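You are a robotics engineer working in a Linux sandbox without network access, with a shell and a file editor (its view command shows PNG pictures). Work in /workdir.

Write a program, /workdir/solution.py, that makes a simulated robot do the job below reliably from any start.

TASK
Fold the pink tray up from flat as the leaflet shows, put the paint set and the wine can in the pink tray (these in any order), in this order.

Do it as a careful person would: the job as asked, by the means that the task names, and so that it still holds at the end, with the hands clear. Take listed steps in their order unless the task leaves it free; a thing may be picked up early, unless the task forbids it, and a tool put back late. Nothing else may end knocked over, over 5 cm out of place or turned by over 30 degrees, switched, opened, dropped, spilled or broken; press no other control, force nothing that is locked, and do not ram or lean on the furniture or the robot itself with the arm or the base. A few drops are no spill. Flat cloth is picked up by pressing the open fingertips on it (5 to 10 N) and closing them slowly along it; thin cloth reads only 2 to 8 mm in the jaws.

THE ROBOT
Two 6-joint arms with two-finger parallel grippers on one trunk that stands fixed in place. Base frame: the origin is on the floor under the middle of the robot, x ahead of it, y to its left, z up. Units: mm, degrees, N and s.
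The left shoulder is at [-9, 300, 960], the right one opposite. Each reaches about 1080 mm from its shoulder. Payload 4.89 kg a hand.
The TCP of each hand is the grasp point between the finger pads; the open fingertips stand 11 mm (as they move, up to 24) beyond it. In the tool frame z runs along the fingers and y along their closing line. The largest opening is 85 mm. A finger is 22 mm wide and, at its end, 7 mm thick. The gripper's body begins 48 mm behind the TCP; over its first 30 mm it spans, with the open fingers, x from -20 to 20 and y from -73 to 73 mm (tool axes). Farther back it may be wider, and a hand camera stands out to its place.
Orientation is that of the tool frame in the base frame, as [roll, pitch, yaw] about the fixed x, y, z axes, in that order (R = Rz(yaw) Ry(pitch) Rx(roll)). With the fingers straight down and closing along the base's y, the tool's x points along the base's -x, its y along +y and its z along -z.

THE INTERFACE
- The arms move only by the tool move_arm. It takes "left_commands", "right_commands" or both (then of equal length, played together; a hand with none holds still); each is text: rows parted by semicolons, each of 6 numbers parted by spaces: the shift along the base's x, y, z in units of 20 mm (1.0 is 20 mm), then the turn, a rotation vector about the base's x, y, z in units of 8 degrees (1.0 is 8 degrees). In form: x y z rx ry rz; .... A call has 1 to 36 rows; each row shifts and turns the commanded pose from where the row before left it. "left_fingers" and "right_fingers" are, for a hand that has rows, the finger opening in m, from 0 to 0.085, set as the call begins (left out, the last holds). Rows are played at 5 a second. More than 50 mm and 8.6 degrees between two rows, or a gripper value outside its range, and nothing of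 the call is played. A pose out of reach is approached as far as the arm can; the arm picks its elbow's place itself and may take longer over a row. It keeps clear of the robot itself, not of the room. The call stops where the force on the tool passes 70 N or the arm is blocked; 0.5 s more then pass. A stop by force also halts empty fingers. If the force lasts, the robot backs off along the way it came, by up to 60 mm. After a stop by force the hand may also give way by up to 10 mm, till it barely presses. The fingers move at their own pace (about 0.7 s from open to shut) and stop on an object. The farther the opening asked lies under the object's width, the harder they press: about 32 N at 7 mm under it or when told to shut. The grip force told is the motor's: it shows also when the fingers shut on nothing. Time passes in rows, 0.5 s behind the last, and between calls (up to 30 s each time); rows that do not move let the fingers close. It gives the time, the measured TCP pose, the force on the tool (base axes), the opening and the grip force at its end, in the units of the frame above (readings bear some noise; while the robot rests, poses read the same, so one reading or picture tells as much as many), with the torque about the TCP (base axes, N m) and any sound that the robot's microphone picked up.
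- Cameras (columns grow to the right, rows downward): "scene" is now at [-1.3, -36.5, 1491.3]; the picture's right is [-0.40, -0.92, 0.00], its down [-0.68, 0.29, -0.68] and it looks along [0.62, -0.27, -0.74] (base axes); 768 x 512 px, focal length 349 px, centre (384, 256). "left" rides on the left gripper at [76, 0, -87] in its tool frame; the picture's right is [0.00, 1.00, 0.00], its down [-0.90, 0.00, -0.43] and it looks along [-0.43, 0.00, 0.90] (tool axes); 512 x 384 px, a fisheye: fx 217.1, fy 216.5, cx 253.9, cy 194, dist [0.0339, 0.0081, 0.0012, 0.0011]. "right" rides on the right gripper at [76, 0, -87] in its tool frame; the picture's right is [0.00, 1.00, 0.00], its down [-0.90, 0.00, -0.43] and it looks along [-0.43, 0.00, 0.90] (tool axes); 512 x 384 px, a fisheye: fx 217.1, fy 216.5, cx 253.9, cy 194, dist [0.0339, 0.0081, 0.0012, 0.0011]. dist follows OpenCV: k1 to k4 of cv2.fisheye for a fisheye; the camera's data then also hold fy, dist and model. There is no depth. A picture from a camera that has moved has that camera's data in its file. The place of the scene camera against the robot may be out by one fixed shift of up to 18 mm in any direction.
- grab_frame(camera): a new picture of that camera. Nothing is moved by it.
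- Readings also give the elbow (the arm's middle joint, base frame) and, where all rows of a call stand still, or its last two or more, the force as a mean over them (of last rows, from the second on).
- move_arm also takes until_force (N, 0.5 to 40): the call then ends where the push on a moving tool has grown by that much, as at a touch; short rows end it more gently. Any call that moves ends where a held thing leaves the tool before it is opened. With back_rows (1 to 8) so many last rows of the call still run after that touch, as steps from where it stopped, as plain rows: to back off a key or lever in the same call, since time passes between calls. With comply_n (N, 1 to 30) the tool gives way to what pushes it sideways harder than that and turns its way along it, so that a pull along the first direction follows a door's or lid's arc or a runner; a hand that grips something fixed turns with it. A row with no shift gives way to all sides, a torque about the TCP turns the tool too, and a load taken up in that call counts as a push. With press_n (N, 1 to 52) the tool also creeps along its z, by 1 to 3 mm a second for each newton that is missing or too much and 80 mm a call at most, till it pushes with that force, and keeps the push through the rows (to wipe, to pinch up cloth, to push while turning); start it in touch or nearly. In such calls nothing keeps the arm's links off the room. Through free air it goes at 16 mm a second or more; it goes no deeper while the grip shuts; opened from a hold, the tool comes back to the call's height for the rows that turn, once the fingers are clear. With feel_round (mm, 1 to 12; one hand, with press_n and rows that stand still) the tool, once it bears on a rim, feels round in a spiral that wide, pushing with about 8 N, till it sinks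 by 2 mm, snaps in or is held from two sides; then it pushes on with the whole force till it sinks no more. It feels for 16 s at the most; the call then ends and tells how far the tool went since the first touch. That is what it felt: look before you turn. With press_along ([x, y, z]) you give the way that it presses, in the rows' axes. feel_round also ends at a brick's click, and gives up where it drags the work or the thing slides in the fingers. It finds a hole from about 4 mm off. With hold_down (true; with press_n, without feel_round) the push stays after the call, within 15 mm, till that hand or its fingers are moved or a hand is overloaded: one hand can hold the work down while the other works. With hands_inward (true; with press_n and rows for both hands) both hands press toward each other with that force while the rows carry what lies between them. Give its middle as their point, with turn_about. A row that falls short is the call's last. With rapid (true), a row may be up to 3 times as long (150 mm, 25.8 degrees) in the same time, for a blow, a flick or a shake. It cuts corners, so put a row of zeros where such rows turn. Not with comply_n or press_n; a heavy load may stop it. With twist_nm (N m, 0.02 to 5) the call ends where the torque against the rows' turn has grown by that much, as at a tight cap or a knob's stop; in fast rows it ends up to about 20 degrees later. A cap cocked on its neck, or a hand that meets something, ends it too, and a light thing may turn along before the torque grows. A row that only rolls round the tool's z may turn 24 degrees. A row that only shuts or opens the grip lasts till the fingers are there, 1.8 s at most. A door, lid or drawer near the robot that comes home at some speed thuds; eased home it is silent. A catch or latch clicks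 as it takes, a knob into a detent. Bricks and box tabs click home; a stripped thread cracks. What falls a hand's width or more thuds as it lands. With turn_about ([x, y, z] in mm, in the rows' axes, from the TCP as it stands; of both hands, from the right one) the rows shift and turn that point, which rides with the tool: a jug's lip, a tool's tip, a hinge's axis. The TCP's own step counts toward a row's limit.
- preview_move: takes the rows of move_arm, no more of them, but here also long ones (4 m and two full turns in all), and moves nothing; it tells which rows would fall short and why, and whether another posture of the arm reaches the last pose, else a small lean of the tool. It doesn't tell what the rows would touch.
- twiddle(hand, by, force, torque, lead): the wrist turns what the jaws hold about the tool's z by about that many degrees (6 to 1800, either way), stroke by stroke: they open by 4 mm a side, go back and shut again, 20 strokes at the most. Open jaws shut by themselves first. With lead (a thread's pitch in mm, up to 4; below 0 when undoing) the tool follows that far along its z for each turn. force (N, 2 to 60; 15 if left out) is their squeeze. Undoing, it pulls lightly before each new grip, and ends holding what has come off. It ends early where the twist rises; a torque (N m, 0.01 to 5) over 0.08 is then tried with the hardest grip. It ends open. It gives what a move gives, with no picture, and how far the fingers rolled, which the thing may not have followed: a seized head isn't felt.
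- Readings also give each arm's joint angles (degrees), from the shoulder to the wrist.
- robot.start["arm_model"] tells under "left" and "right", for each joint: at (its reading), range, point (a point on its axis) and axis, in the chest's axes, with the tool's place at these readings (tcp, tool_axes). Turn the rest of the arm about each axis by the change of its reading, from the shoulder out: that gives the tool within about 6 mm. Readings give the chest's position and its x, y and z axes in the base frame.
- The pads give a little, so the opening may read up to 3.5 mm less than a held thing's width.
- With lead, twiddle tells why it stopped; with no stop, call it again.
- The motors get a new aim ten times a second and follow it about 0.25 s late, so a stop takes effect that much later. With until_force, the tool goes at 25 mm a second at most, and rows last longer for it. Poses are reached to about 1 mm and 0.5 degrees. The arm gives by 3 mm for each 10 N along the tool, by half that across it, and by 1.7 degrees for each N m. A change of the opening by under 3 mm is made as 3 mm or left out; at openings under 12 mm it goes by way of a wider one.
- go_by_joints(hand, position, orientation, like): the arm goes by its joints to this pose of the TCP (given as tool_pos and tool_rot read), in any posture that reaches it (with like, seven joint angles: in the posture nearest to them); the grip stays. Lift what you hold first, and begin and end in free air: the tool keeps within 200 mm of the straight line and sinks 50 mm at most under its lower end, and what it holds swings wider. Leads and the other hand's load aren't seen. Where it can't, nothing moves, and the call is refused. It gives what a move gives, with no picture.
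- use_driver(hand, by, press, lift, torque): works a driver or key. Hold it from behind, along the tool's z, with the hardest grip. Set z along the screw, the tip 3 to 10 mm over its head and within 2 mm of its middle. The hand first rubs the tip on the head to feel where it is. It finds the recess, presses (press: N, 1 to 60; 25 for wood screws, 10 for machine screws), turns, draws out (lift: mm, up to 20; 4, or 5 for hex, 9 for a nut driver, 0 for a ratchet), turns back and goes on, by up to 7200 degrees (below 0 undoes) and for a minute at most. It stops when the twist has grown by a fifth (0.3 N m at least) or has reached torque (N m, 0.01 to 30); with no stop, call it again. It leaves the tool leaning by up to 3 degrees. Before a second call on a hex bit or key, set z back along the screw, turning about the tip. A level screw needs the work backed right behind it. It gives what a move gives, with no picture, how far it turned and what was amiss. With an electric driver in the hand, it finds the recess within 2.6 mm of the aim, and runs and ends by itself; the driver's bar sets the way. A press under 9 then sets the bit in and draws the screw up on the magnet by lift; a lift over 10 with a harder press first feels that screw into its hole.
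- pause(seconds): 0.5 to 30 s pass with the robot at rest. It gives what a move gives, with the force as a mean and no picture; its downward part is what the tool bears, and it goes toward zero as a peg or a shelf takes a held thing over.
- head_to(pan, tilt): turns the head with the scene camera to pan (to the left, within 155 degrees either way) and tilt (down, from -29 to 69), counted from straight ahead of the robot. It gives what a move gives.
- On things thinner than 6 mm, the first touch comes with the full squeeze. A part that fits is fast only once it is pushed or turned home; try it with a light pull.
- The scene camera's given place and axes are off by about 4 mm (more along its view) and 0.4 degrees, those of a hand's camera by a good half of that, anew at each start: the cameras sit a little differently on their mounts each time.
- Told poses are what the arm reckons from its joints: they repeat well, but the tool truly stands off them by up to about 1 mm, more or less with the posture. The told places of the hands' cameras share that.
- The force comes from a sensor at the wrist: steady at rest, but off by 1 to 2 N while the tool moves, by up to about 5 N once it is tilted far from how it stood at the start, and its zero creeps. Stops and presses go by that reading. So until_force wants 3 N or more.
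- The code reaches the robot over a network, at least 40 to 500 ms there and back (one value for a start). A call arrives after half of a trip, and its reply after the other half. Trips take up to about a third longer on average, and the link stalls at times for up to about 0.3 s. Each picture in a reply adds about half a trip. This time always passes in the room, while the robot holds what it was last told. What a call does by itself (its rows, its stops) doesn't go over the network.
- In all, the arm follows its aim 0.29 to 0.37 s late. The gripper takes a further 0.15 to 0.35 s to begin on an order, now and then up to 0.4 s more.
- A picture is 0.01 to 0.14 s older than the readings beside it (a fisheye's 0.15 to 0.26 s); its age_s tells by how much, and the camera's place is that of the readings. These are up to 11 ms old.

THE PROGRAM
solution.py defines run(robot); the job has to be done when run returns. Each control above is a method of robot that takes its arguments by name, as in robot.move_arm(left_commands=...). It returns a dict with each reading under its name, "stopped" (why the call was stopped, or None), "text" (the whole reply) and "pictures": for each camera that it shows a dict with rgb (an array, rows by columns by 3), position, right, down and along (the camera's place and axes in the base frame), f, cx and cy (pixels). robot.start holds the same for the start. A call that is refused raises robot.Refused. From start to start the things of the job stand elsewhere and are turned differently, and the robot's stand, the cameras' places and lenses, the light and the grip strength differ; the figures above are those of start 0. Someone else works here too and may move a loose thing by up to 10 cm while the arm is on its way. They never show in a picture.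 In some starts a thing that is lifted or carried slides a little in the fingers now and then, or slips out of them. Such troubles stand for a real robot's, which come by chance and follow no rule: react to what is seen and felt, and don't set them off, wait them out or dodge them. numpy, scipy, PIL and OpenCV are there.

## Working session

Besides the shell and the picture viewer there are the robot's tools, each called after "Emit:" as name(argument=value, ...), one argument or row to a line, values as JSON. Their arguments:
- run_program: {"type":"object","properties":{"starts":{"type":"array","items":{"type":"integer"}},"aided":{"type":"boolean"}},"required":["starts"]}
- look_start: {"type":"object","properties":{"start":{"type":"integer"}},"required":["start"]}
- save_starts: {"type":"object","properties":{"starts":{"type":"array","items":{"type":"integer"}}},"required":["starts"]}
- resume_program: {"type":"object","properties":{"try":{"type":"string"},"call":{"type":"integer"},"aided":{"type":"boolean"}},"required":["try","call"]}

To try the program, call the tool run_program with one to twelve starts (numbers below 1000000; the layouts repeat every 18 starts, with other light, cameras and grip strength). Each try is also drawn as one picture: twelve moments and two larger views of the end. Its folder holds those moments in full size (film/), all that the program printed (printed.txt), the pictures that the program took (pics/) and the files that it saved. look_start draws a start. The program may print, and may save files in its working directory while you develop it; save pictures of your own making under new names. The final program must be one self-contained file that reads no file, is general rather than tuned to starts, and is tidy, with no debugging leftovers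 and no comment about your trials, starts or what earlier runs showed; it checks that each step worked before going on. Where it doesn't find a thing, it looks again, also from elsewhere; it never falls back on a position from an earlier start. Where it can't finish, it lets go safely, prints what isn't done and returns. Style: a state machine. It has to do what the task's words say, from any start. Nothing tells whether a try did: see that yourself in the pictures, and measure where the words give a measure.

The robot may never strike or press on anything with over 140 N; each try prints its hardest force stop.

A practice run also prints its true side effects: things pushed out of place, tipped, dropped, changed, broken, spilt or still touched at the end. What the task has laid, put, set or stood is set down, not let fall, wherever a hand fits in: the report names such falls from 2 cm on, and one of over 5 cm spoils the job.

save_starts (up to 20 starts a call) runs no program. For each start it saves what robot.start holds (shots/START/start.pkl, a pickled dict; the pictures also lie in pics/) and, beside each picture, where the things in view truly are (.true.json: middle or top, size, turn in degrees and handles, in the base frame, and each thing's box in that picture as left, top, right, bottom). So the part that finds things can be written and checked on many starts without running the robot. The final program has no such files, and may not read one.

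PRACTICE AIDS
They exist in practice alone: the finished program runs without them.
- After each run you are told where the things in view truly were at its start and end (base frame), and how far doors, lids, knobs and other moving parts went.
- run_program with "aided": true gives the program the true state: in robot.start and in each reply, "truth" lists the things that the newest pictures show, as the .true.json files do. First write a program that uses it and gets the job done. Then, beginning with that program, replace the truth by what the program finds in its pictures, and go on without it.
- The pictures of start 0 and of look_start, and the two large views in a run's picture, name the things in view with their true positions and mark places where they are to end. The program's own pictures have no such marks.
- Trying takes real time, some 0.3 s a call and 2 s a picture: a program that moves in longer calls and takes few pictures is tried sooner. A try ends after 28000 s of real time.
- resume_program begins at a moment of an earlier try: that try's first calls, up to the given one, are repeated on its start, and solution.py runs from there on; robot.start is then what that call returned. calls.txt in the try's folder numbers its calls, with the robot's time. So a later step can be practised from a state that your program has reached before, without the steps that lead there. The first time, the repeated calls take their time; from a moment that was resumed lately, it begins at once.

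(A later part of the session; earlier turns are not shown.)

```bash
cd /workdir; ls; ls src dev runs; wc -l src/*; cat src/a_head.py src/b_view.py src/c_tray.py
```

```text
dev
pics
runs
shots
solution.py
src
start0
dev:
e1.py
e10.py
e11.py
e12.py
e13.py
e14.py
e15.py
e16.py
e17.py
e18.py
e19.py
e2.py
e3.py
e4.py
e5.py
e6.py
e7.py
e8.py
e9.py
ends.py
lay.py
lib.py
lib2.py
t1.py
t10.py
t2.py
t3.py
t4.py
t5.py
t6.py
t7.py
t8.py
t9.py
vis.py

runs:
002_start4
003_start5
004_start5
005_start5
006_start5
007_start5
008_start5
009_start5
010_start5
011_start5
012_start5
013_start5
014_start5
015_start5
016_start5
017_start5
018_start23
018_start5
019_start23
020_start23
022_start23
022_start41
022_start5
022_start59
023_start41
024_start41
025_start41
027_start33

src:
a_head.py
b_view.py
c_tray.py
d_things.py
e_arm.py
f_job.py
   77 src/a_head.py
   71 src/b_view.py
  195 src/c_tray.py
  146 src/d_things.py
  233 src/e_arm.py
  535 src/f_job.py
 1257 total
"""Fold the pink tray from its flat blank, then put the paint set and the wine can in it.

The blank is slid to the table's edge, where a finger can get under its flaps. The left hand
holds the base down while the right hand folds: both long walls, the four ears, and then each
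end wall over its ears until the tabs click. Units are mm, degrees, N and s, in the base frame.
"""
import collections
import enum
import itertools
import math
import re

import cv2
import numpy as np
from scipy.optimize import least_squares
from scipy.spatial.transform import Rotation

X, Y, Z = np.eye(3)
SIDES = (-1, 1)


class Trouble(Exception):
    """A step did not go as it should."""


# ---------------------------------------------------------------------------------- geometry

def sin(degrees):
    return math.sin(math.radians(degrees))


def cos(degrees):
    return math.cos(math.radians(degrees))


def norm(vector):
    return float(np.linalg.norm(vector))


def unit(vector):
    return np.asarray(vector, float) / norm(vector)


def level(degrees):
    """The level direction with this bearing."""
    return np.array([cos(degrees), sin(degrees), 0.0])


def bearing(vector):
    return math.degrees(math.atan2(vector[1], vector[0]))


def wrap(angle, period=360):
    return (angle + period / 2) % period - period / 2


def left_of(vector):
    return np.array([-vector[1], vector[0], 0.0])


def turned(rotation_vector):
    return Rotation.from_rotvec(rotation_vector, degrees=True).as_matrix()


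def turn_between(first, second):
    """The rotation vector that takes the first orientation to the second."""
    return Rotation.from_matrix(second @ first.T).as_rotvec(degrees=True)


def along_outline(corners, step):
    """Points along a closed outline, at most a step apart."""
    corners = np.asarray(corners, float)
    parts = [np.linspace(a, b, math.ceil(norm(b - a) / step), endpoint=False)
             for a, b in zip(corners, np.roll(corners, -1, 0))]
    return np.vstack(parts)


# ---------------------------------------------------------------------------------- pictures

class View:
    """A picture with its camera. The mount is a correction of the camera's told place."""

    def __init__(self, picture, mount=None):
        self.data = picture
        self.rgb = np.asarray(picture["rgb"], np.float32)
        self.mount = np.zeros(6) if mount is None else mount
        self.told_place = np.asarray(picture["position"], float)
        self.told_axes = np.column_stack([picture[key] for key in ("right", "down", "along")])
        self.fisheye = picture.get("model") == "fisheye"
        smooth = cv2.GaussianBlur(self.rgb, (0, 0), 0.7)
        red, green, blue = np.moveaxis(smooth + 10, 2, 0)
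        self.dark = smooth.max(2) < 70
        magenta = np.log(red * blue / green ** 2)
        magenta -= np.percentile(magenta[~self.dark], 35) if (~self.dark).any() else 0
        burnt = np.clip((green - 215) / 35, 0, 1) * np.clip((red - 252) / 8, 0, 1)
        self.pink = np.clip((magenta + 0.25 * burnt - 0.08) / 0.14, 0, 1) * ~self.dark
        self.pink = self.pink.astype(np.float32)
        self.vote = (2 * self.pink - 1) * ~self.dark

    @property
    def place(self):
        return self.told_place + self.told_axes @ self.mount[:3]

    def project(self, points):
        """The pixels at which points of the base frame are seen."""
        seen = (points - self.place) @ (self.told_axes @ turned(self.mount[3:]))
        across, depth = seen[..., :2], seen[..., 2:]
        if self.fisheye:
            radius = np.linalg.norm(across, axis=-1, keepdims=True) + 1e-9
            angle = np.arctan2(radius, depth)
            across = across / radius * angle * np.polyval([*self.data["dist"][::-1], 1], angle ** 2)
        else:
            across = across / np.maximum(depth, 1.0)
        focal = [self.data["f"], self.data.get("fy", self.data["f"])]
        return np.clip(across * focal + [self.data["cx"], self.data["cy"]] - 0.5, -4000, 4000)

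    def at(self, image, points):
        """What an image of this view shows at a grid of points; zero outside the picture."""
        return sample(image, self.project(points))

    def silhouette(self, outlines, scale=1):
        """The mask of the pixels that these outlines cover."""
        mask = np.zeros([scale * n for n in self.dark.shape], np.uint8)
        pixels = (self.project(np.vstack(outlines)) + 0.5) * scale - 0.5
        for part in np.split(pixels, np.cumsum([len(o) for o in outlines])[:-1]):
            cv2.fillPoly(mask, [np.round(part * 8).astype(np.int32)], 1, shift=3)
        return mask


def sample(image, pixels):
    pixels = np.asarray(pixels, np.float32)
    return cv2.remap(np.asarray(image, np.float32), pixels[..., 0], pixels[..., 1], cv2.INTER_LINEAR)


class Grid:
    """A square of points in a level plane; columns run along x and rows along y."""

    def __init__(self, middle, half, step):
        self.step = step
        count = int(half / step)
        self.corner = np.asarray(middle, float) - count * step * (X + Y)
        ticks = np.arange(2 * count + 1) * step
        self.points = self.corner + ticks[None, :, None] * X + ticks[:, None, None] * Y

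    def cells(self, points):
        return (np.asarray(points) - self.corner)[..., :2] / self.step


# ---------------------------------------------------------------------------------- the tray

BASE_U, BASE_V = 110.7, 71.0      # the base's half length and half width, to its creases
WALL_U, WALL_HEIGHT = 108.3, 52.3
OUTER, STRIP, INNER = 52.2, 4.8, 51.3    # the three panels of an end wall
MID_CARD = 0.75
BLANK_RADIUS = 230.0

X_AT, Y_AT, Z_AT, YAW = range(4)
PLACE = [X_AT, Y_AT, YAW]
WALL = {-1: 4, 1: 5}
EAR = {(-1, -1): 6, (-1, 1): 7, (1, -1): 8, (1, 1): 9}
END = {-1: [10, 11, 12], 1: [13, 14, 15]}


def rectangle(length, half_width):
    return [(0, -half_width), (length, -half_width), (length, half_width), (0, half_width)]


EAR_SHAPE = [(0, 2), (67.7, 2), (67.7, 34), (43.7, 49), (0, 50.7)]
END_SHAPES = [rectangle(OUTER, 71.5), rectangle(STRIP, 69),
              [(0, -69), (INNER, -67), (INNER, 67), (0, 69)]]
SIDE_SHAPES = [rectangle(WALL_HEIGHT, WALL_U), EAR_SHAPE, EAR_SHAPE, *END_SHAPES]
PANEL_SHAPES = [rectangle(2 * BASE_U, BASE_V)] + 2 * SIDE_SHAPES
COARSE_PANELS = [along_outline(shape, 30) for shape in PANEL_SHAPES]
FINE_PANELS = [along_outline(shape, 6) for shape in PANEL_SHAPES]


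class Tray:
    """The card as hinged panels: where its base lies and how far each crease is folded.

    Its axis u runs along the base, v across it; the state is indexed by the tables above.
    """

    def __init__(self, state):
        self.state = np.array(state, float)
        self.middle = self.state[:3]
        self.u = level(self.state[YAW])
        self.v = left_of(self.u)

    @classmethod
    def flat(cls, middle, yaw):
        return cls([*middle, yaw] + [0] * 12)

    def changed(self, indices, values):
        state = self.state.copy()
        state[indices] = values
        return Tray(state)

    def moved(self, middle, turn=0.0):
        return self.changed(PLACE, [*middle[:2], self.state[YAW] + turn])

    def direction(self, u, v, z):
        return u * self.u + v * self.v + z * Z

    def point(self, u, v, z):
        return self.middle + self.direction(u, v, z)

    def outlines(self, shapes=COARSE_PANELS):
        """The outlines of all panels, in the base frame."""
        frames = [(self.point(-BASE_U, 0, MID_CARD), self.u, self.v)]
        for side in SIDES:
            angle = self.state[WALL[side]]
            hinge = self.point(0, side * BASE_V, MID_CARD)
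            up = self.direction(0, side * cos(angle), sin(angle))
            inward = self.direction(0, -side * sin(angle), cos(angle))
            frames.append((hinge, up, self.u))
            for end in SIDES:
                ear = self.state[EAR[end, side]]
                frames.append((hinge + end * WALL_U * self.u,
                               end * cos(ear) * self.u + sin(ear) * inward, up))
            hinge = self.point(side * BASE_U, 0, MID_CARD)
            for angle, length in zip(np.cumsum(self.state[END[side]]), (OUTER, STRIP, INNER)):
                onward = self.direction(side * cos(angle), 0, sin(angle))
                frames.append((hinge, onward, self.v))
                hinge = hinge + length * onward
        return [origin + shape @ [a, b] for shape, (origin, a, b) in zip(shapes, frames)]

    def overlap(self, view):
        """How many more pink pixels than others the model covers."""
        return float(view.vote[view.silhouette(self.outlines()) > 0].sum())


def search_tray(view, guess, reach, turns):
    """The best place for the guessed shape within a reach, and its score (1 is a full match)."""
    step, half = 5, 270
    area, patch = Grid(guess.middle, reach + half, step), Grid(guess.middle, half, step)
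    votes = view.at(view.vote, area.points)
    pixels = view.project(patch.points)
    best = (-1.0, guess)
    for turn in turns:
        tray = guess.moved(guess.middle, turn)
        inside = np.zeros(pixels.shape[:2], np.uint8)
        for outline in tray.outlines():
            fall = (view.place[2] - tray.middle[2]) / (view.place[2] - outline[:, 2:])
            shadow = view.place + (outline - view.place) * fall
            cv2.fillPoly(inside, [np.round(patch.cells(shadow)).astype(np.int32)], 1)
        around = cv2.dilate(inside, np.ones((9, 9), np.uint8)) - inside
        template = np.float32(inside / inside.sum() - around / around.sum()) / 2
        _, score, _, (column, row) = cv2.minMaxLoc(cv2.matchTemplate(votes, template, cv2.TM_CCORR))
        if score > best[0]:
            best = (score, tray.moved(area.points[row + half // step, column + half // step]))
    return best


def scan_creases(view, tray, creases):
    """Try each of these creases over its whole range, in case it is far from the guess."""
    for crease in creases:
        margin = 0.004 * view.silhouette(tray.outlines()).sum()
        options = [tray.changed(crease, angle) for angle in range(-48, 105, 8)]
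        scores = [option.overlap(view) for option in options]
        if max(scores) > tray.overlap(view) + margin:
            tray = options[int(np.argmax(scores))]
    return tray


def match_edges(view, tray, reach):
    """Pair the points of the model's silhouette with the nearest border of the pink.

    Gives the points' numbers, the border's pixels, its normals and the count of points in view.
    """
    outlines = tray.outlines(FINE_PANELS)
    pixels = [view.project(outline) for outline in outlines]
    tangents = np.vstack([np.roll(p, -1, 0) - np.roll(p, 1, 0) for p in pixels])
    pixels = np.vstack(pixels)
    normals = tangents[:, ::-1] * [1, -1] / (np.linalg.norm(tangents, axis=1, keepdims=True) + 1e-9)

    def profile(image, offsets, scale=1):
        spots = pixels[:, None] + np.asarray(offsets)[:, None] * normals[:, None]
        return sample(image, (spots + 0.5) * scale - 0.5)

    mask = view.silhouette(outlines, 3)
    sides = profile(mask, [-1.2, 1.2], 3)
    normals *= np.where(sides[:, :1] > sides[:, 1:], 1, -1)
    rim = (profile(mask, [-1.2], 3)[:, 0] > 0.9) & (profile(mask, [1.2, 4], 3).max(1) < 0.1)
    rim &= profile(~view.dark, [-4, 0, 4]).min(1) > 0.9

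    offsets = np.arange(-reach, reach + 0.1, 0.5)
    inside = sum(profile(view.pink, offsets - d) for d in (0.5, 1.5, 2.5)) / 3
    outside = sum(profile(view.pink, offsets + d) for d in (0.5, 1.5, 2.5)) / 3
    drop = (inside - outside) * (profile(~view.dark, offsets + 3) > 0.9)
    peak = (drop - 0.3 * np.abs(offsets) / reach).argmax(1)
    weights = np.maximum(drop, 0) ** 4 * (np.abs(offsets - offsets[peak, None]) <= 2)
    shift = (weights * offsets).sum(1) / (weights.sum(1) + 1e-9)
    found = np.flatnonzero(rim & (drop[np.arange(len(peak)), peak] > 0.4))
    return found, (pixels + shift[:, None] * normals)[found], normals[found], int(rim.sum())


def fit_tray(views, guess, free, mount=None):
    """Fit the free parts of the tray's state to the views, and a mount that they share if given.

    Gives the tray and the share of its visible silhouette that lies on a pink border.
    """
    count = len(free)
    slack = [30.0 if index < YAW else 15.0 for index in free] + [0.5]
    prior = np.r_[guess.state[free], 0.0]
    values = prior.copy()
    if mount is not None:
        slack += [2.5] * 3 + [0.25] * 3 if views[0].fisheye else [10.0] * 3 + [0.4] * 3
        prior, values = np.r_[prior, np.zeros(6)], np.r_[values, mount]

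    def apply(values):
        if mount is not None:
            mount[:] = values[count + 1:]
        return guess.changed(free, values[:count])

    def misses(values):
        points = np.vstack(apply(values).outlines(FINE_PANELS))
        return np.concatenate([((view.project(points[found]) - border) * normals).sum(1) + values[count]
                               for view, (found, border, normals, _) in zip(views, matches)])

    def residuals(values):
        return np.r_[misses(values), 2 * (values - prior) / slack]

    for reach in (14, 8, 4, 3):
        matches = [match_edges(view, apply(values), reach) for view in views]
        if sum(len(match[0]) for match in matches) < 30:
            return guess, 0.0
        values = least_squares(residuals, values, loss="soft_l1", f_scale=reach / 5,
                               x_scale=slack, max_nfev=8).x
    good = (np.abs(misses(values)) < 1.5).sum()
    return apply(values), good / sum(match[3] for match in matches)


def find_blank(view):
    """The flat blank anywhere before the robot, on a table of any usual height, or None."""
    score, tray = max((search_tray(view, Tray.flat([700, -100, height], 0), 500, range(-90, 90, 6))
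                       for height in range(620, 901, 70)), key=lambda found: found[0])
    if score < 0.45:
        return None
    tray, match = fit_tray([view], tray, PLACE + [Z_AT])
    tray, match = fit_tray([view], tray, PLACE + [Z_AT])
    return tray if match > 0.6 else None
```

```bash
cd /workdir; cat src/d_things.py src/e_arm.py
```

```text
# ---------------------------------------------------------------------------------- the table

PAINT_SIZE = (102.0, 35.0, 36.0)
CAN_RADIUS, CAN_HEIGHT = 26.5, 95.0
LEAFLET_SIZE = (420.0, 193.0, 265.0)


class Line:
    """A level line through a point; its left side is the one that offset counts as positive."""

    def __init__(self, point, direction):
        self.point = point
        self.direction = direction
        self.along = level(direction)
        self.left = left_of(self.along)

    def offset(self, points):
        return (points - self.point) @ self.left

    def at(self, along, left):
        return self.point + along * self.along + left * self.left


def find_line(views, middle, directions, offsets, length, shifts):
    """The straight colour step in the table's plane that all views agree on, and its strength.

    It is a length long, lies an offset to the left of the middle and a shift along itself.
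    """
    grid = Grid(middle, 700, 2)
    maps = []
    for view in views:
        usable = (~view.dark) & (cv2.dilate(view.pink, np.ones((5, 5))) < 0.5)
        maps.append(view.at(np.dstack([np.log(view.rgb + 10), usable]), grid.points))
    window = int(length / 10)
    along = np.arange(shifts[0] - length / 2, shifts[1] + length / 2 + 1, 10)

    def strongest(direction, across):
        line = Line(middle, direction)
        cells = grid.cells(line.at(along[None, :, None], across[:, None, None]))
        scores = []
        for image in maps:
            near, far = (sample(image, cells + side * 3.5 * line.left[:2] / grid.step) for side in SIDES)
            seen = np.minimum(near[..., 3], far[..., 3]) > 0.99
            change = (far - near)[..., :3]
            change = 3 * change - 2 * change.mean(2, keepdims=True)
            change *= np.minimum(1, 0.3 / (np.linalg.norm(change, axis=2, keepdims=True) + 1e-9))
            total = np.cumsum(np.dstack([change * seen[..., None], seen]), 1)
            total = total[:, window:] - total[:, :-window]
            scores.append(np.linalg.norm(total[..., :3], axis=2) / (0.6 * total[..., 3] + 0.4 * window))
        score = cv2.GaussianBlur(np.prod(scores, 0) ** (1 / len(scores)), (1, 5), 0)
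        row, column = np.unravel_index(score.argmax(), score.shape)
        return score[row, column], direction, across[row], along[column] + length / 2

    _, direction, offset, _ = max(strongest(d, np.arange(*offsets, 2.0)) for d in directions)
    score, direction, offset, shift = max(strongest(direction + d, offset + np.arange(-12, 12.0))
                                          for d in np.arange(-1, 1.1, 0.25))
    return Line(Line(middle, direction).at(shift, offset), direction), score


def find_table_edge(views, middle):
    """The table's edge to the right of the tray, or None."""
    edge, strength = find_line(views, middle, range(-65, 46), (-420, -30), 800, (0, 0))
    return edge if strength > 0.07 else None


def find_leaflet(views, middle, edge):
    """The foot of the leaflet, which leans back to the left of the tray, or None."""
    directions = edge.direction + np.arange(-35, 36)
    foot, strength = find_line(views, middle, directions, (100, 480), LEAFLET_SIZE[0], (-330, 330))
    return foot if strength > 0.1 else None


def leaflet_face(foot):
    """Points all over the leaflet's face."""
    length, depth, height = LEAFLET_SIZE
    return np.array([foot.at(along, rise * depth) + rise * height * Z
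                     for along in np.linspace(-length / 2, length / 2, 29)
                     for rise in np.linspace(0, 1, 20)])


def find_paint_set(view, near, reach):
    """The paint set's foot and long axis, by the red, yellow and blue dots on its top, or None."""
    grid = Grid(near + PAINT_SIZE[2] * Z, reach + 40, 2 if reach > 200 else 1)
    picture = cv2.GaussianBlur(view.at(view.rgb, grid.points), (0, 0), 3 / grid.step)
    red, green, blue = np.moveaxis(picture, 2, 0)
    dots = {-23.3: red - np.maximum(green, blue), 0: np.minimum(red, green) - blue,
            23.3: blue - np.maximum(red, green)}
    for place, colour in dots.items():
        around = cv2.blur(colour, (int(24 / grid.step),) * 2)
        dots[place] = np.maximum(np.minimum(colour, 2 * (colour - around)), 0)
    brightness = picture.min(2)

    def shifted(image, vector):
        matrix = np.float32([[1, 0, -vector[0] / grid.step], [0, 1, -vector[1] / grid.step]])
        return cv2.warpAffine(image, matrix, image.shape[::-1])

    best = (0.0, None, None)
    for direction in range(0, 360, 3):
        axis = level(direction)
        score = np.cbrt(math.prod(shifted(colour, place * axis) for place, colour in dots.items()))
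        _, peak, _, (column, row) = cv2.minMaxLoc(score)
        if peak < 14:
            continue
        for row, column in zip(*np.nonzero((score == cv2.dilate(score, np.ones((7, 7)))) & (score > 14))):
            top = grid.points[row, column] + 7.5 * left_of(axis)
            blank = [top + a * axis + b * left_of(axis) for a in (-42, 42) for b in (-10, 0, 10)]
            white = sample(brightness, grid.cells([blank])).mean() / 255
            rank = white ** 4 * score[row, column] ** 0.5
            if rank > best[0]:
                best = (rank, top - PAINT_SIZE[2] * Z, direction)
    return best[1:] if best[0] else None


def wine_red(view):
    red, green, blue = np.moveaxis(cv2.GaussianBlur(view.rgb, (0, 0), 0.6) + 5, 2, 0)
    colour = np.log(red / green) - 1.5 * np.maximum(0, np.log(green / blue) - 0.15)
    return np.clip((colour - 0.2) / 0.45, 0, 1) * np.clip((red - green) / 15, 0, 1)


def find_can(view, near, reach):
    """The foot of the standing can, by the dark red band round its lower part, or None."""
    red = wine_red(view)
    coarse = Grid(near + 21 * Z, reach + 30, 3)
    count, _, sizes, middles = cv2.connectedComponentsWithStats(np.uint8(view.at(red, coarse.points) > 0.4))
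    best = (0.33, None)
    for size, (column, row) in zip(sizes[1:, cv2.CC_STAT_AREA], middles[1:]):
        if not 15 < size < 900:
            continue
        spot = coarse.points[int(row), int(column)] - 21 * Z
        facing = bearing(view.place - spot)

        def ring(radius, heights, angles):
            return [radius * level(facing + a) + h * Z for a in angles for h in heights]

        front = range(-60, 61, 15)
        parts = [(1.0, ring(CAN_RADIUS, (17.5, 21, 24.5), front)),
                 (-0.7, ring(CAN_RADIUS, (12.5, 9), front)),
                 (-0.5, ring(CAN_RADIUS + 5, (18, 24, 30), (-90, 90))),
                 (-0.5, ring(CAN_RADIUS, (62, 70), front))]
        feet = Grid(spot - 15 * level(facing), 30, 1).points.reshape(-1, 1, 3)
        score = sum(weight * view.at(red, feet + points).mean(1) for weight, points in parts)
        if score.max() > best[0]:
            best = (score.max(), feet[score > score.max() - 0.03].mean(0)[0])
    return best[1]


# ---------------------------------------------------------------------------------- the arms

UPPER_ARM, FOREARM, WRIST, HAND, ARM_OFFSET = 425.0, 392.0, 100.0, 242.0, 134.0
CAMERA_OUT = 76.0       # how far the hand camera stands out along the tool's x
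OPEN, SHUT = 85.0, 0.0


def tip_length(gap):
    """How far the fingertips stand beyond the TCP at this opening."""
    return float(np.interp(gap, [0, 20, 40, 60, 85], [24, 23.3, 21.3, 17.8, 11]))


def pointing(axis, camera_side):
    """The orientation with the fingers along an axis and the camera toward a side."""
    z = unit(axis)
    x = unit(camera_side - z * (camera_side @ z))
    return np.column_stack([x, np.cross(z, x), z])


def tilted(direction, tilt):
    """Straight down, swung toward a level direction."""
    return sin(tilt) * direction - cos(tilt) * Z


def join_rotation(heading, lean):
    return turned(lean) @ pointing(-Z, -level(heading))


def split_rotation(rotation, near):
    """An orientation as the heading of an upright tool, taken near a given one, and a lean."""
    axis = np.cross(-Z, rotation[:, 2])
    lean = axis / (norm(axis) + 1e-12) * math.degrees(math.atan2(norm(axis), -rotation[2, 2]))
    return near + wrap(bearing(turned(-lean) @ -rotation[:, 0]) - near), lean


def fingertips_on(point, normal, rotation):
    """The pose at which the shut fingertips rest against the card's face at this point."""
    across, closing, along = rotation.T @ normal
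    bulk = 11 * abs(across) + 5.8 * abs(closing) + 1.2 * (along + math.hypot(closing, along))
    return point + (MID_CARD + bulk) * normal - tip_length(SHUT) * rotation[:, 2], rotation


class Link:
    """The robot, with its latest readings and a count of the clicks it has heard."""

    def __init__(self, robot):
        self.robot = robot
        self.readings = dict(robot.start)
        self.clicks = 0

    def call(self, control, **arguments):
        try:
            reply = getattr(self.robot, control)(**arguments)
        except self.robot.Refused as refusal:
            raise Trouble(f"{control} was refused: {refusal}") from refusal
        self.readings.update(reply)
        self.clicks += str(reply.get("heard", "")).count("click")
        return reply

    def view(self, camera, mount):
        return View(self.call("grab_frame", camera=camera)["pictures"][camera], mount)

    def wait(self, seconds):
        self.call("pause", seconds=seconds)


class Arm:
    """One arm. A way is a list of poses, each a position and an orientation (None keeps it)."""

    def __init__(self, link, name):
        self.link, self.name = link, name
        self.side = 1 if name == "left" else -1
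        start = link.robot.start
        self.base = np.add(start["chest position"], start["arm_model"][name]["point"][0])
        self.aim = (self.position, self.rotation)
        self.mount = np.zeros(6)
        self.carrying = False

    def reading(self, key):
        return self.link.readings[f"{self.name}_{key}"]

    @property
    def position(self):
        return np.array(self.reading("tool_pos"), float)

    @property
    def rotation(self):
        return Rotation.from_euler("xyz", self.reading("tool_rot"), degrees=True).as_matrix()

    @property
    def gap(self):
        return self.reading("finger_gap")

    def view(self):
        return self.link.view(self.name, self.mount)

    def azimuth(self, position, axis=-Z):
        """The bearing of the arm's plane for a tool at this place."""
        wrist = position - HAND * axis - self.base
        return bearing(wrist) + self.side * math.degrees(math.asin(min(1, ARM_OFFSET / norm(wrist[:2]))))

    def posture(self, position, axis):
        """How far the arm must stretch for a pose, and its limbs as (end, end, radius)."""
        ahead = level(self.azimuth(position, axis))
        inward = -self.side * left_of(ahead)
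        hand = position - HAND * axis
        wrist = hand + WRIST * unit(np.cross(left_of(ahead), axis)) - ARM_OFFSET * inward
        span = wrist - self.base
        stretch = norm(span)
        bend = min(1, (UPPER_ARM ** 2 + stretch ** 2 - FOREARM ** 2) / (2 * UPPER_ARM * stretch))
        rise = math.degrees(math.atan2(span[2], span @ ahead) + math.acos(bend))
        elbow = self.base + UPPER_ARM * (cos(rise) * ahead + sin(rise) * Z)
        return stretch, [(elbow + 7 * inward, wrist + 7 * inward, 38),
                         (elbow + 27 * inward, elbow + 147 * inward, 55),
                         (wrist - 13 * inward, wrist + 127 * inward, 40),
                         (hand, position - 60 * axis, 42)]

    def stretch(self, position, axis=-Z):
        return self.posture(position, axis)[0]

    def room(self, position, axis, points):
        """The least gap between the arm's limbs and these points."""
        gaps = [math.inf]
        for first, last, radius in self.posture(position, axis)[1] if len(points) else []:
            share = np.clip((points - first) @ (last - first) / norm(last - first) ** 2, 0, 1)
            gaps.append(np.linalg.norm(points - first - np.outer(share, last - first), axis=1).min() - radius)
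        return min(gaps)

    def within_reach(self, position, axis=-Z):
        """This position, drawn in toward the arm's base as far as it takes to reach it with ease."""
        inward = level(bearing(self.base - position))
        for _ in range(60):
            if self.stretch(position, axis) < 795:
                break
            position = position + 10 * inward
        return position

    def twist(self, position, rotation):
        """How far the wrist is rolled from the middle of its range at this pose."""
        azimuth = self.azimuth(position, rotation[:, 2])
        return split_rotation(rotation, azimuth)[0] - azimuth

    def easiest(self, position, axis, camera_line):
        """Of the two orientations with the camera on this line, the one with less wrist roll."""
        return min((pointing(axis, side * camera_line) for side in SIDES),
                   key=lambda rotation: abs(self.twist(position, rotation)))

    def play(self, poses, gap=None, **options):
        """Go through the poses, one a row. Gives why the arm stopped early, or None."""
        restarts = 0
        while poses:
            part = poses[:36]
            rows = [np.r_[(to[0] - start[0]) / 20, turn_between(start[1], to[1]) / 8]
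                    for start, to in zip([self.aim] + part, part)]
            orders = {f"{self.name}_commands": "; ".join(" ".join(f"{v:.4f}" for v in row) for row in rows)}
            if gap is not None:
                orders[f"{self.name}_fingers"] = gap / 1000
            stop = self.link.call("move_arm", **orders, **options)["stopped"]
            self.aim = part[-1]
            if stop or "press_n" in options:
                self.aim = (self.position, self.aim[1])
                self.settle(1.7)
            if not stop:
                poses = poses[36:]
            elif "held thing" in stop and not self.carrying and restarts < 3:
                row = re.search(r"row (\d+)", stop)
                row = int(row.group(1)) if row else 1
                poses = self.steps([poses[row - 1]], 30, 7) + poses[row:]
                restarts += 1
            else:
                return stop
        return None

    def settle(self, degrees=0.7):
        """Take the measured pose for the commanded one where they clearly differ."""
        position, rotation = self.aim
        self.aim = (self.position if norm(self.position - position) > 1 else position,
                    self.rotation if norm(turn_between(rotation, self.rotation)) > degrees else rotation)

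    def steps(self, way, millimetres, degrees):
        poses, (position, rotation) = [], self.aim
        for target, orientation in way:
            turn = np.zeros(3) if orientation is None else turn_between(rotation, orientation)
            count = max(1, math.ceil(max(norm(target - position) / millimetres, norm(turn) / degrees) - 1e-6))
            poses += [(position + (target - position) * share, turned(turn * share) @ rotation)
                      for share in np.arange(1, count + 1) / count]
            position, rotation = poses[-1]
        return poses

    def move(self, way, speed=100, gap=None, **options):
        """Follow a way exactly, at a speed in mm/s."""
        stop = self.play(self.steps(way, speed / 5, 8.4), gap, **options)
        if stop:
            raise Trouble(f"the {self.name} hand {stop}")

    def probe(self, target, force, speed=25):
        """Go gently toward a position. Tells whether the hand met something on the way."""
        stop = self.play(self.steps([(target, None)], speed / 5, 8.4), until_force=force)
        if stop and "as much as was asked" not in stop:
            raise Trouble(f"the {self.name} hand {stop}")
        return bool(stop)

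    def grip(self, gap):
        self.play([self.aim], gap)

    def fly(self, way, gap=None):
        """Go quickly through free air, rolling the wrist the way round that its range allows."""
        joints = self.reading("joint angles")
        position, rotation = self.aim
        heading, lean = split_rotation(rotation, self.side * (joints[6] - joints[0]))
        poses = []
        for target, orientation in way:
            to_heading, to_lean = heading, lean
            if orientation is not None:
                to_heading, to_lean = split_rotation(orientation, self.azimuth(target, orientation[:, 2]))
            angle = math.hypot(to_heading - heading, norm(to_lean - lean))
            count = max(1, math.ceil(max(norm(target - position) / 70, angle / 14)))
            poses += [(position + (target - position) * share,
                       join_rotation(heading + (to_heading - heading) * share, lean + (to_lean - lean) * share))
                      for share in [*np.arange(1, count + 1) / count, 1]]
            position, heading, lean = target, to_heading, to_lean
        stop = self.play(poses, gap, rapid=True)
        short = norm(self.position - position) > 12 or norm(turn_between(self.rotation, poses[-1][1])) > 4
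        self.settle()
        if stop or short:
            raise Trouble(f"the {self.name} hand {stop or 'did not get to its place'}")

    def rise_to(self, height):
        """The way straight up to at least this height."""
        position, rotation = self.aim
        return [(self.within_reach(position + max(0, height - position[2]) * Z, rotation[:, 2]), None)]
```

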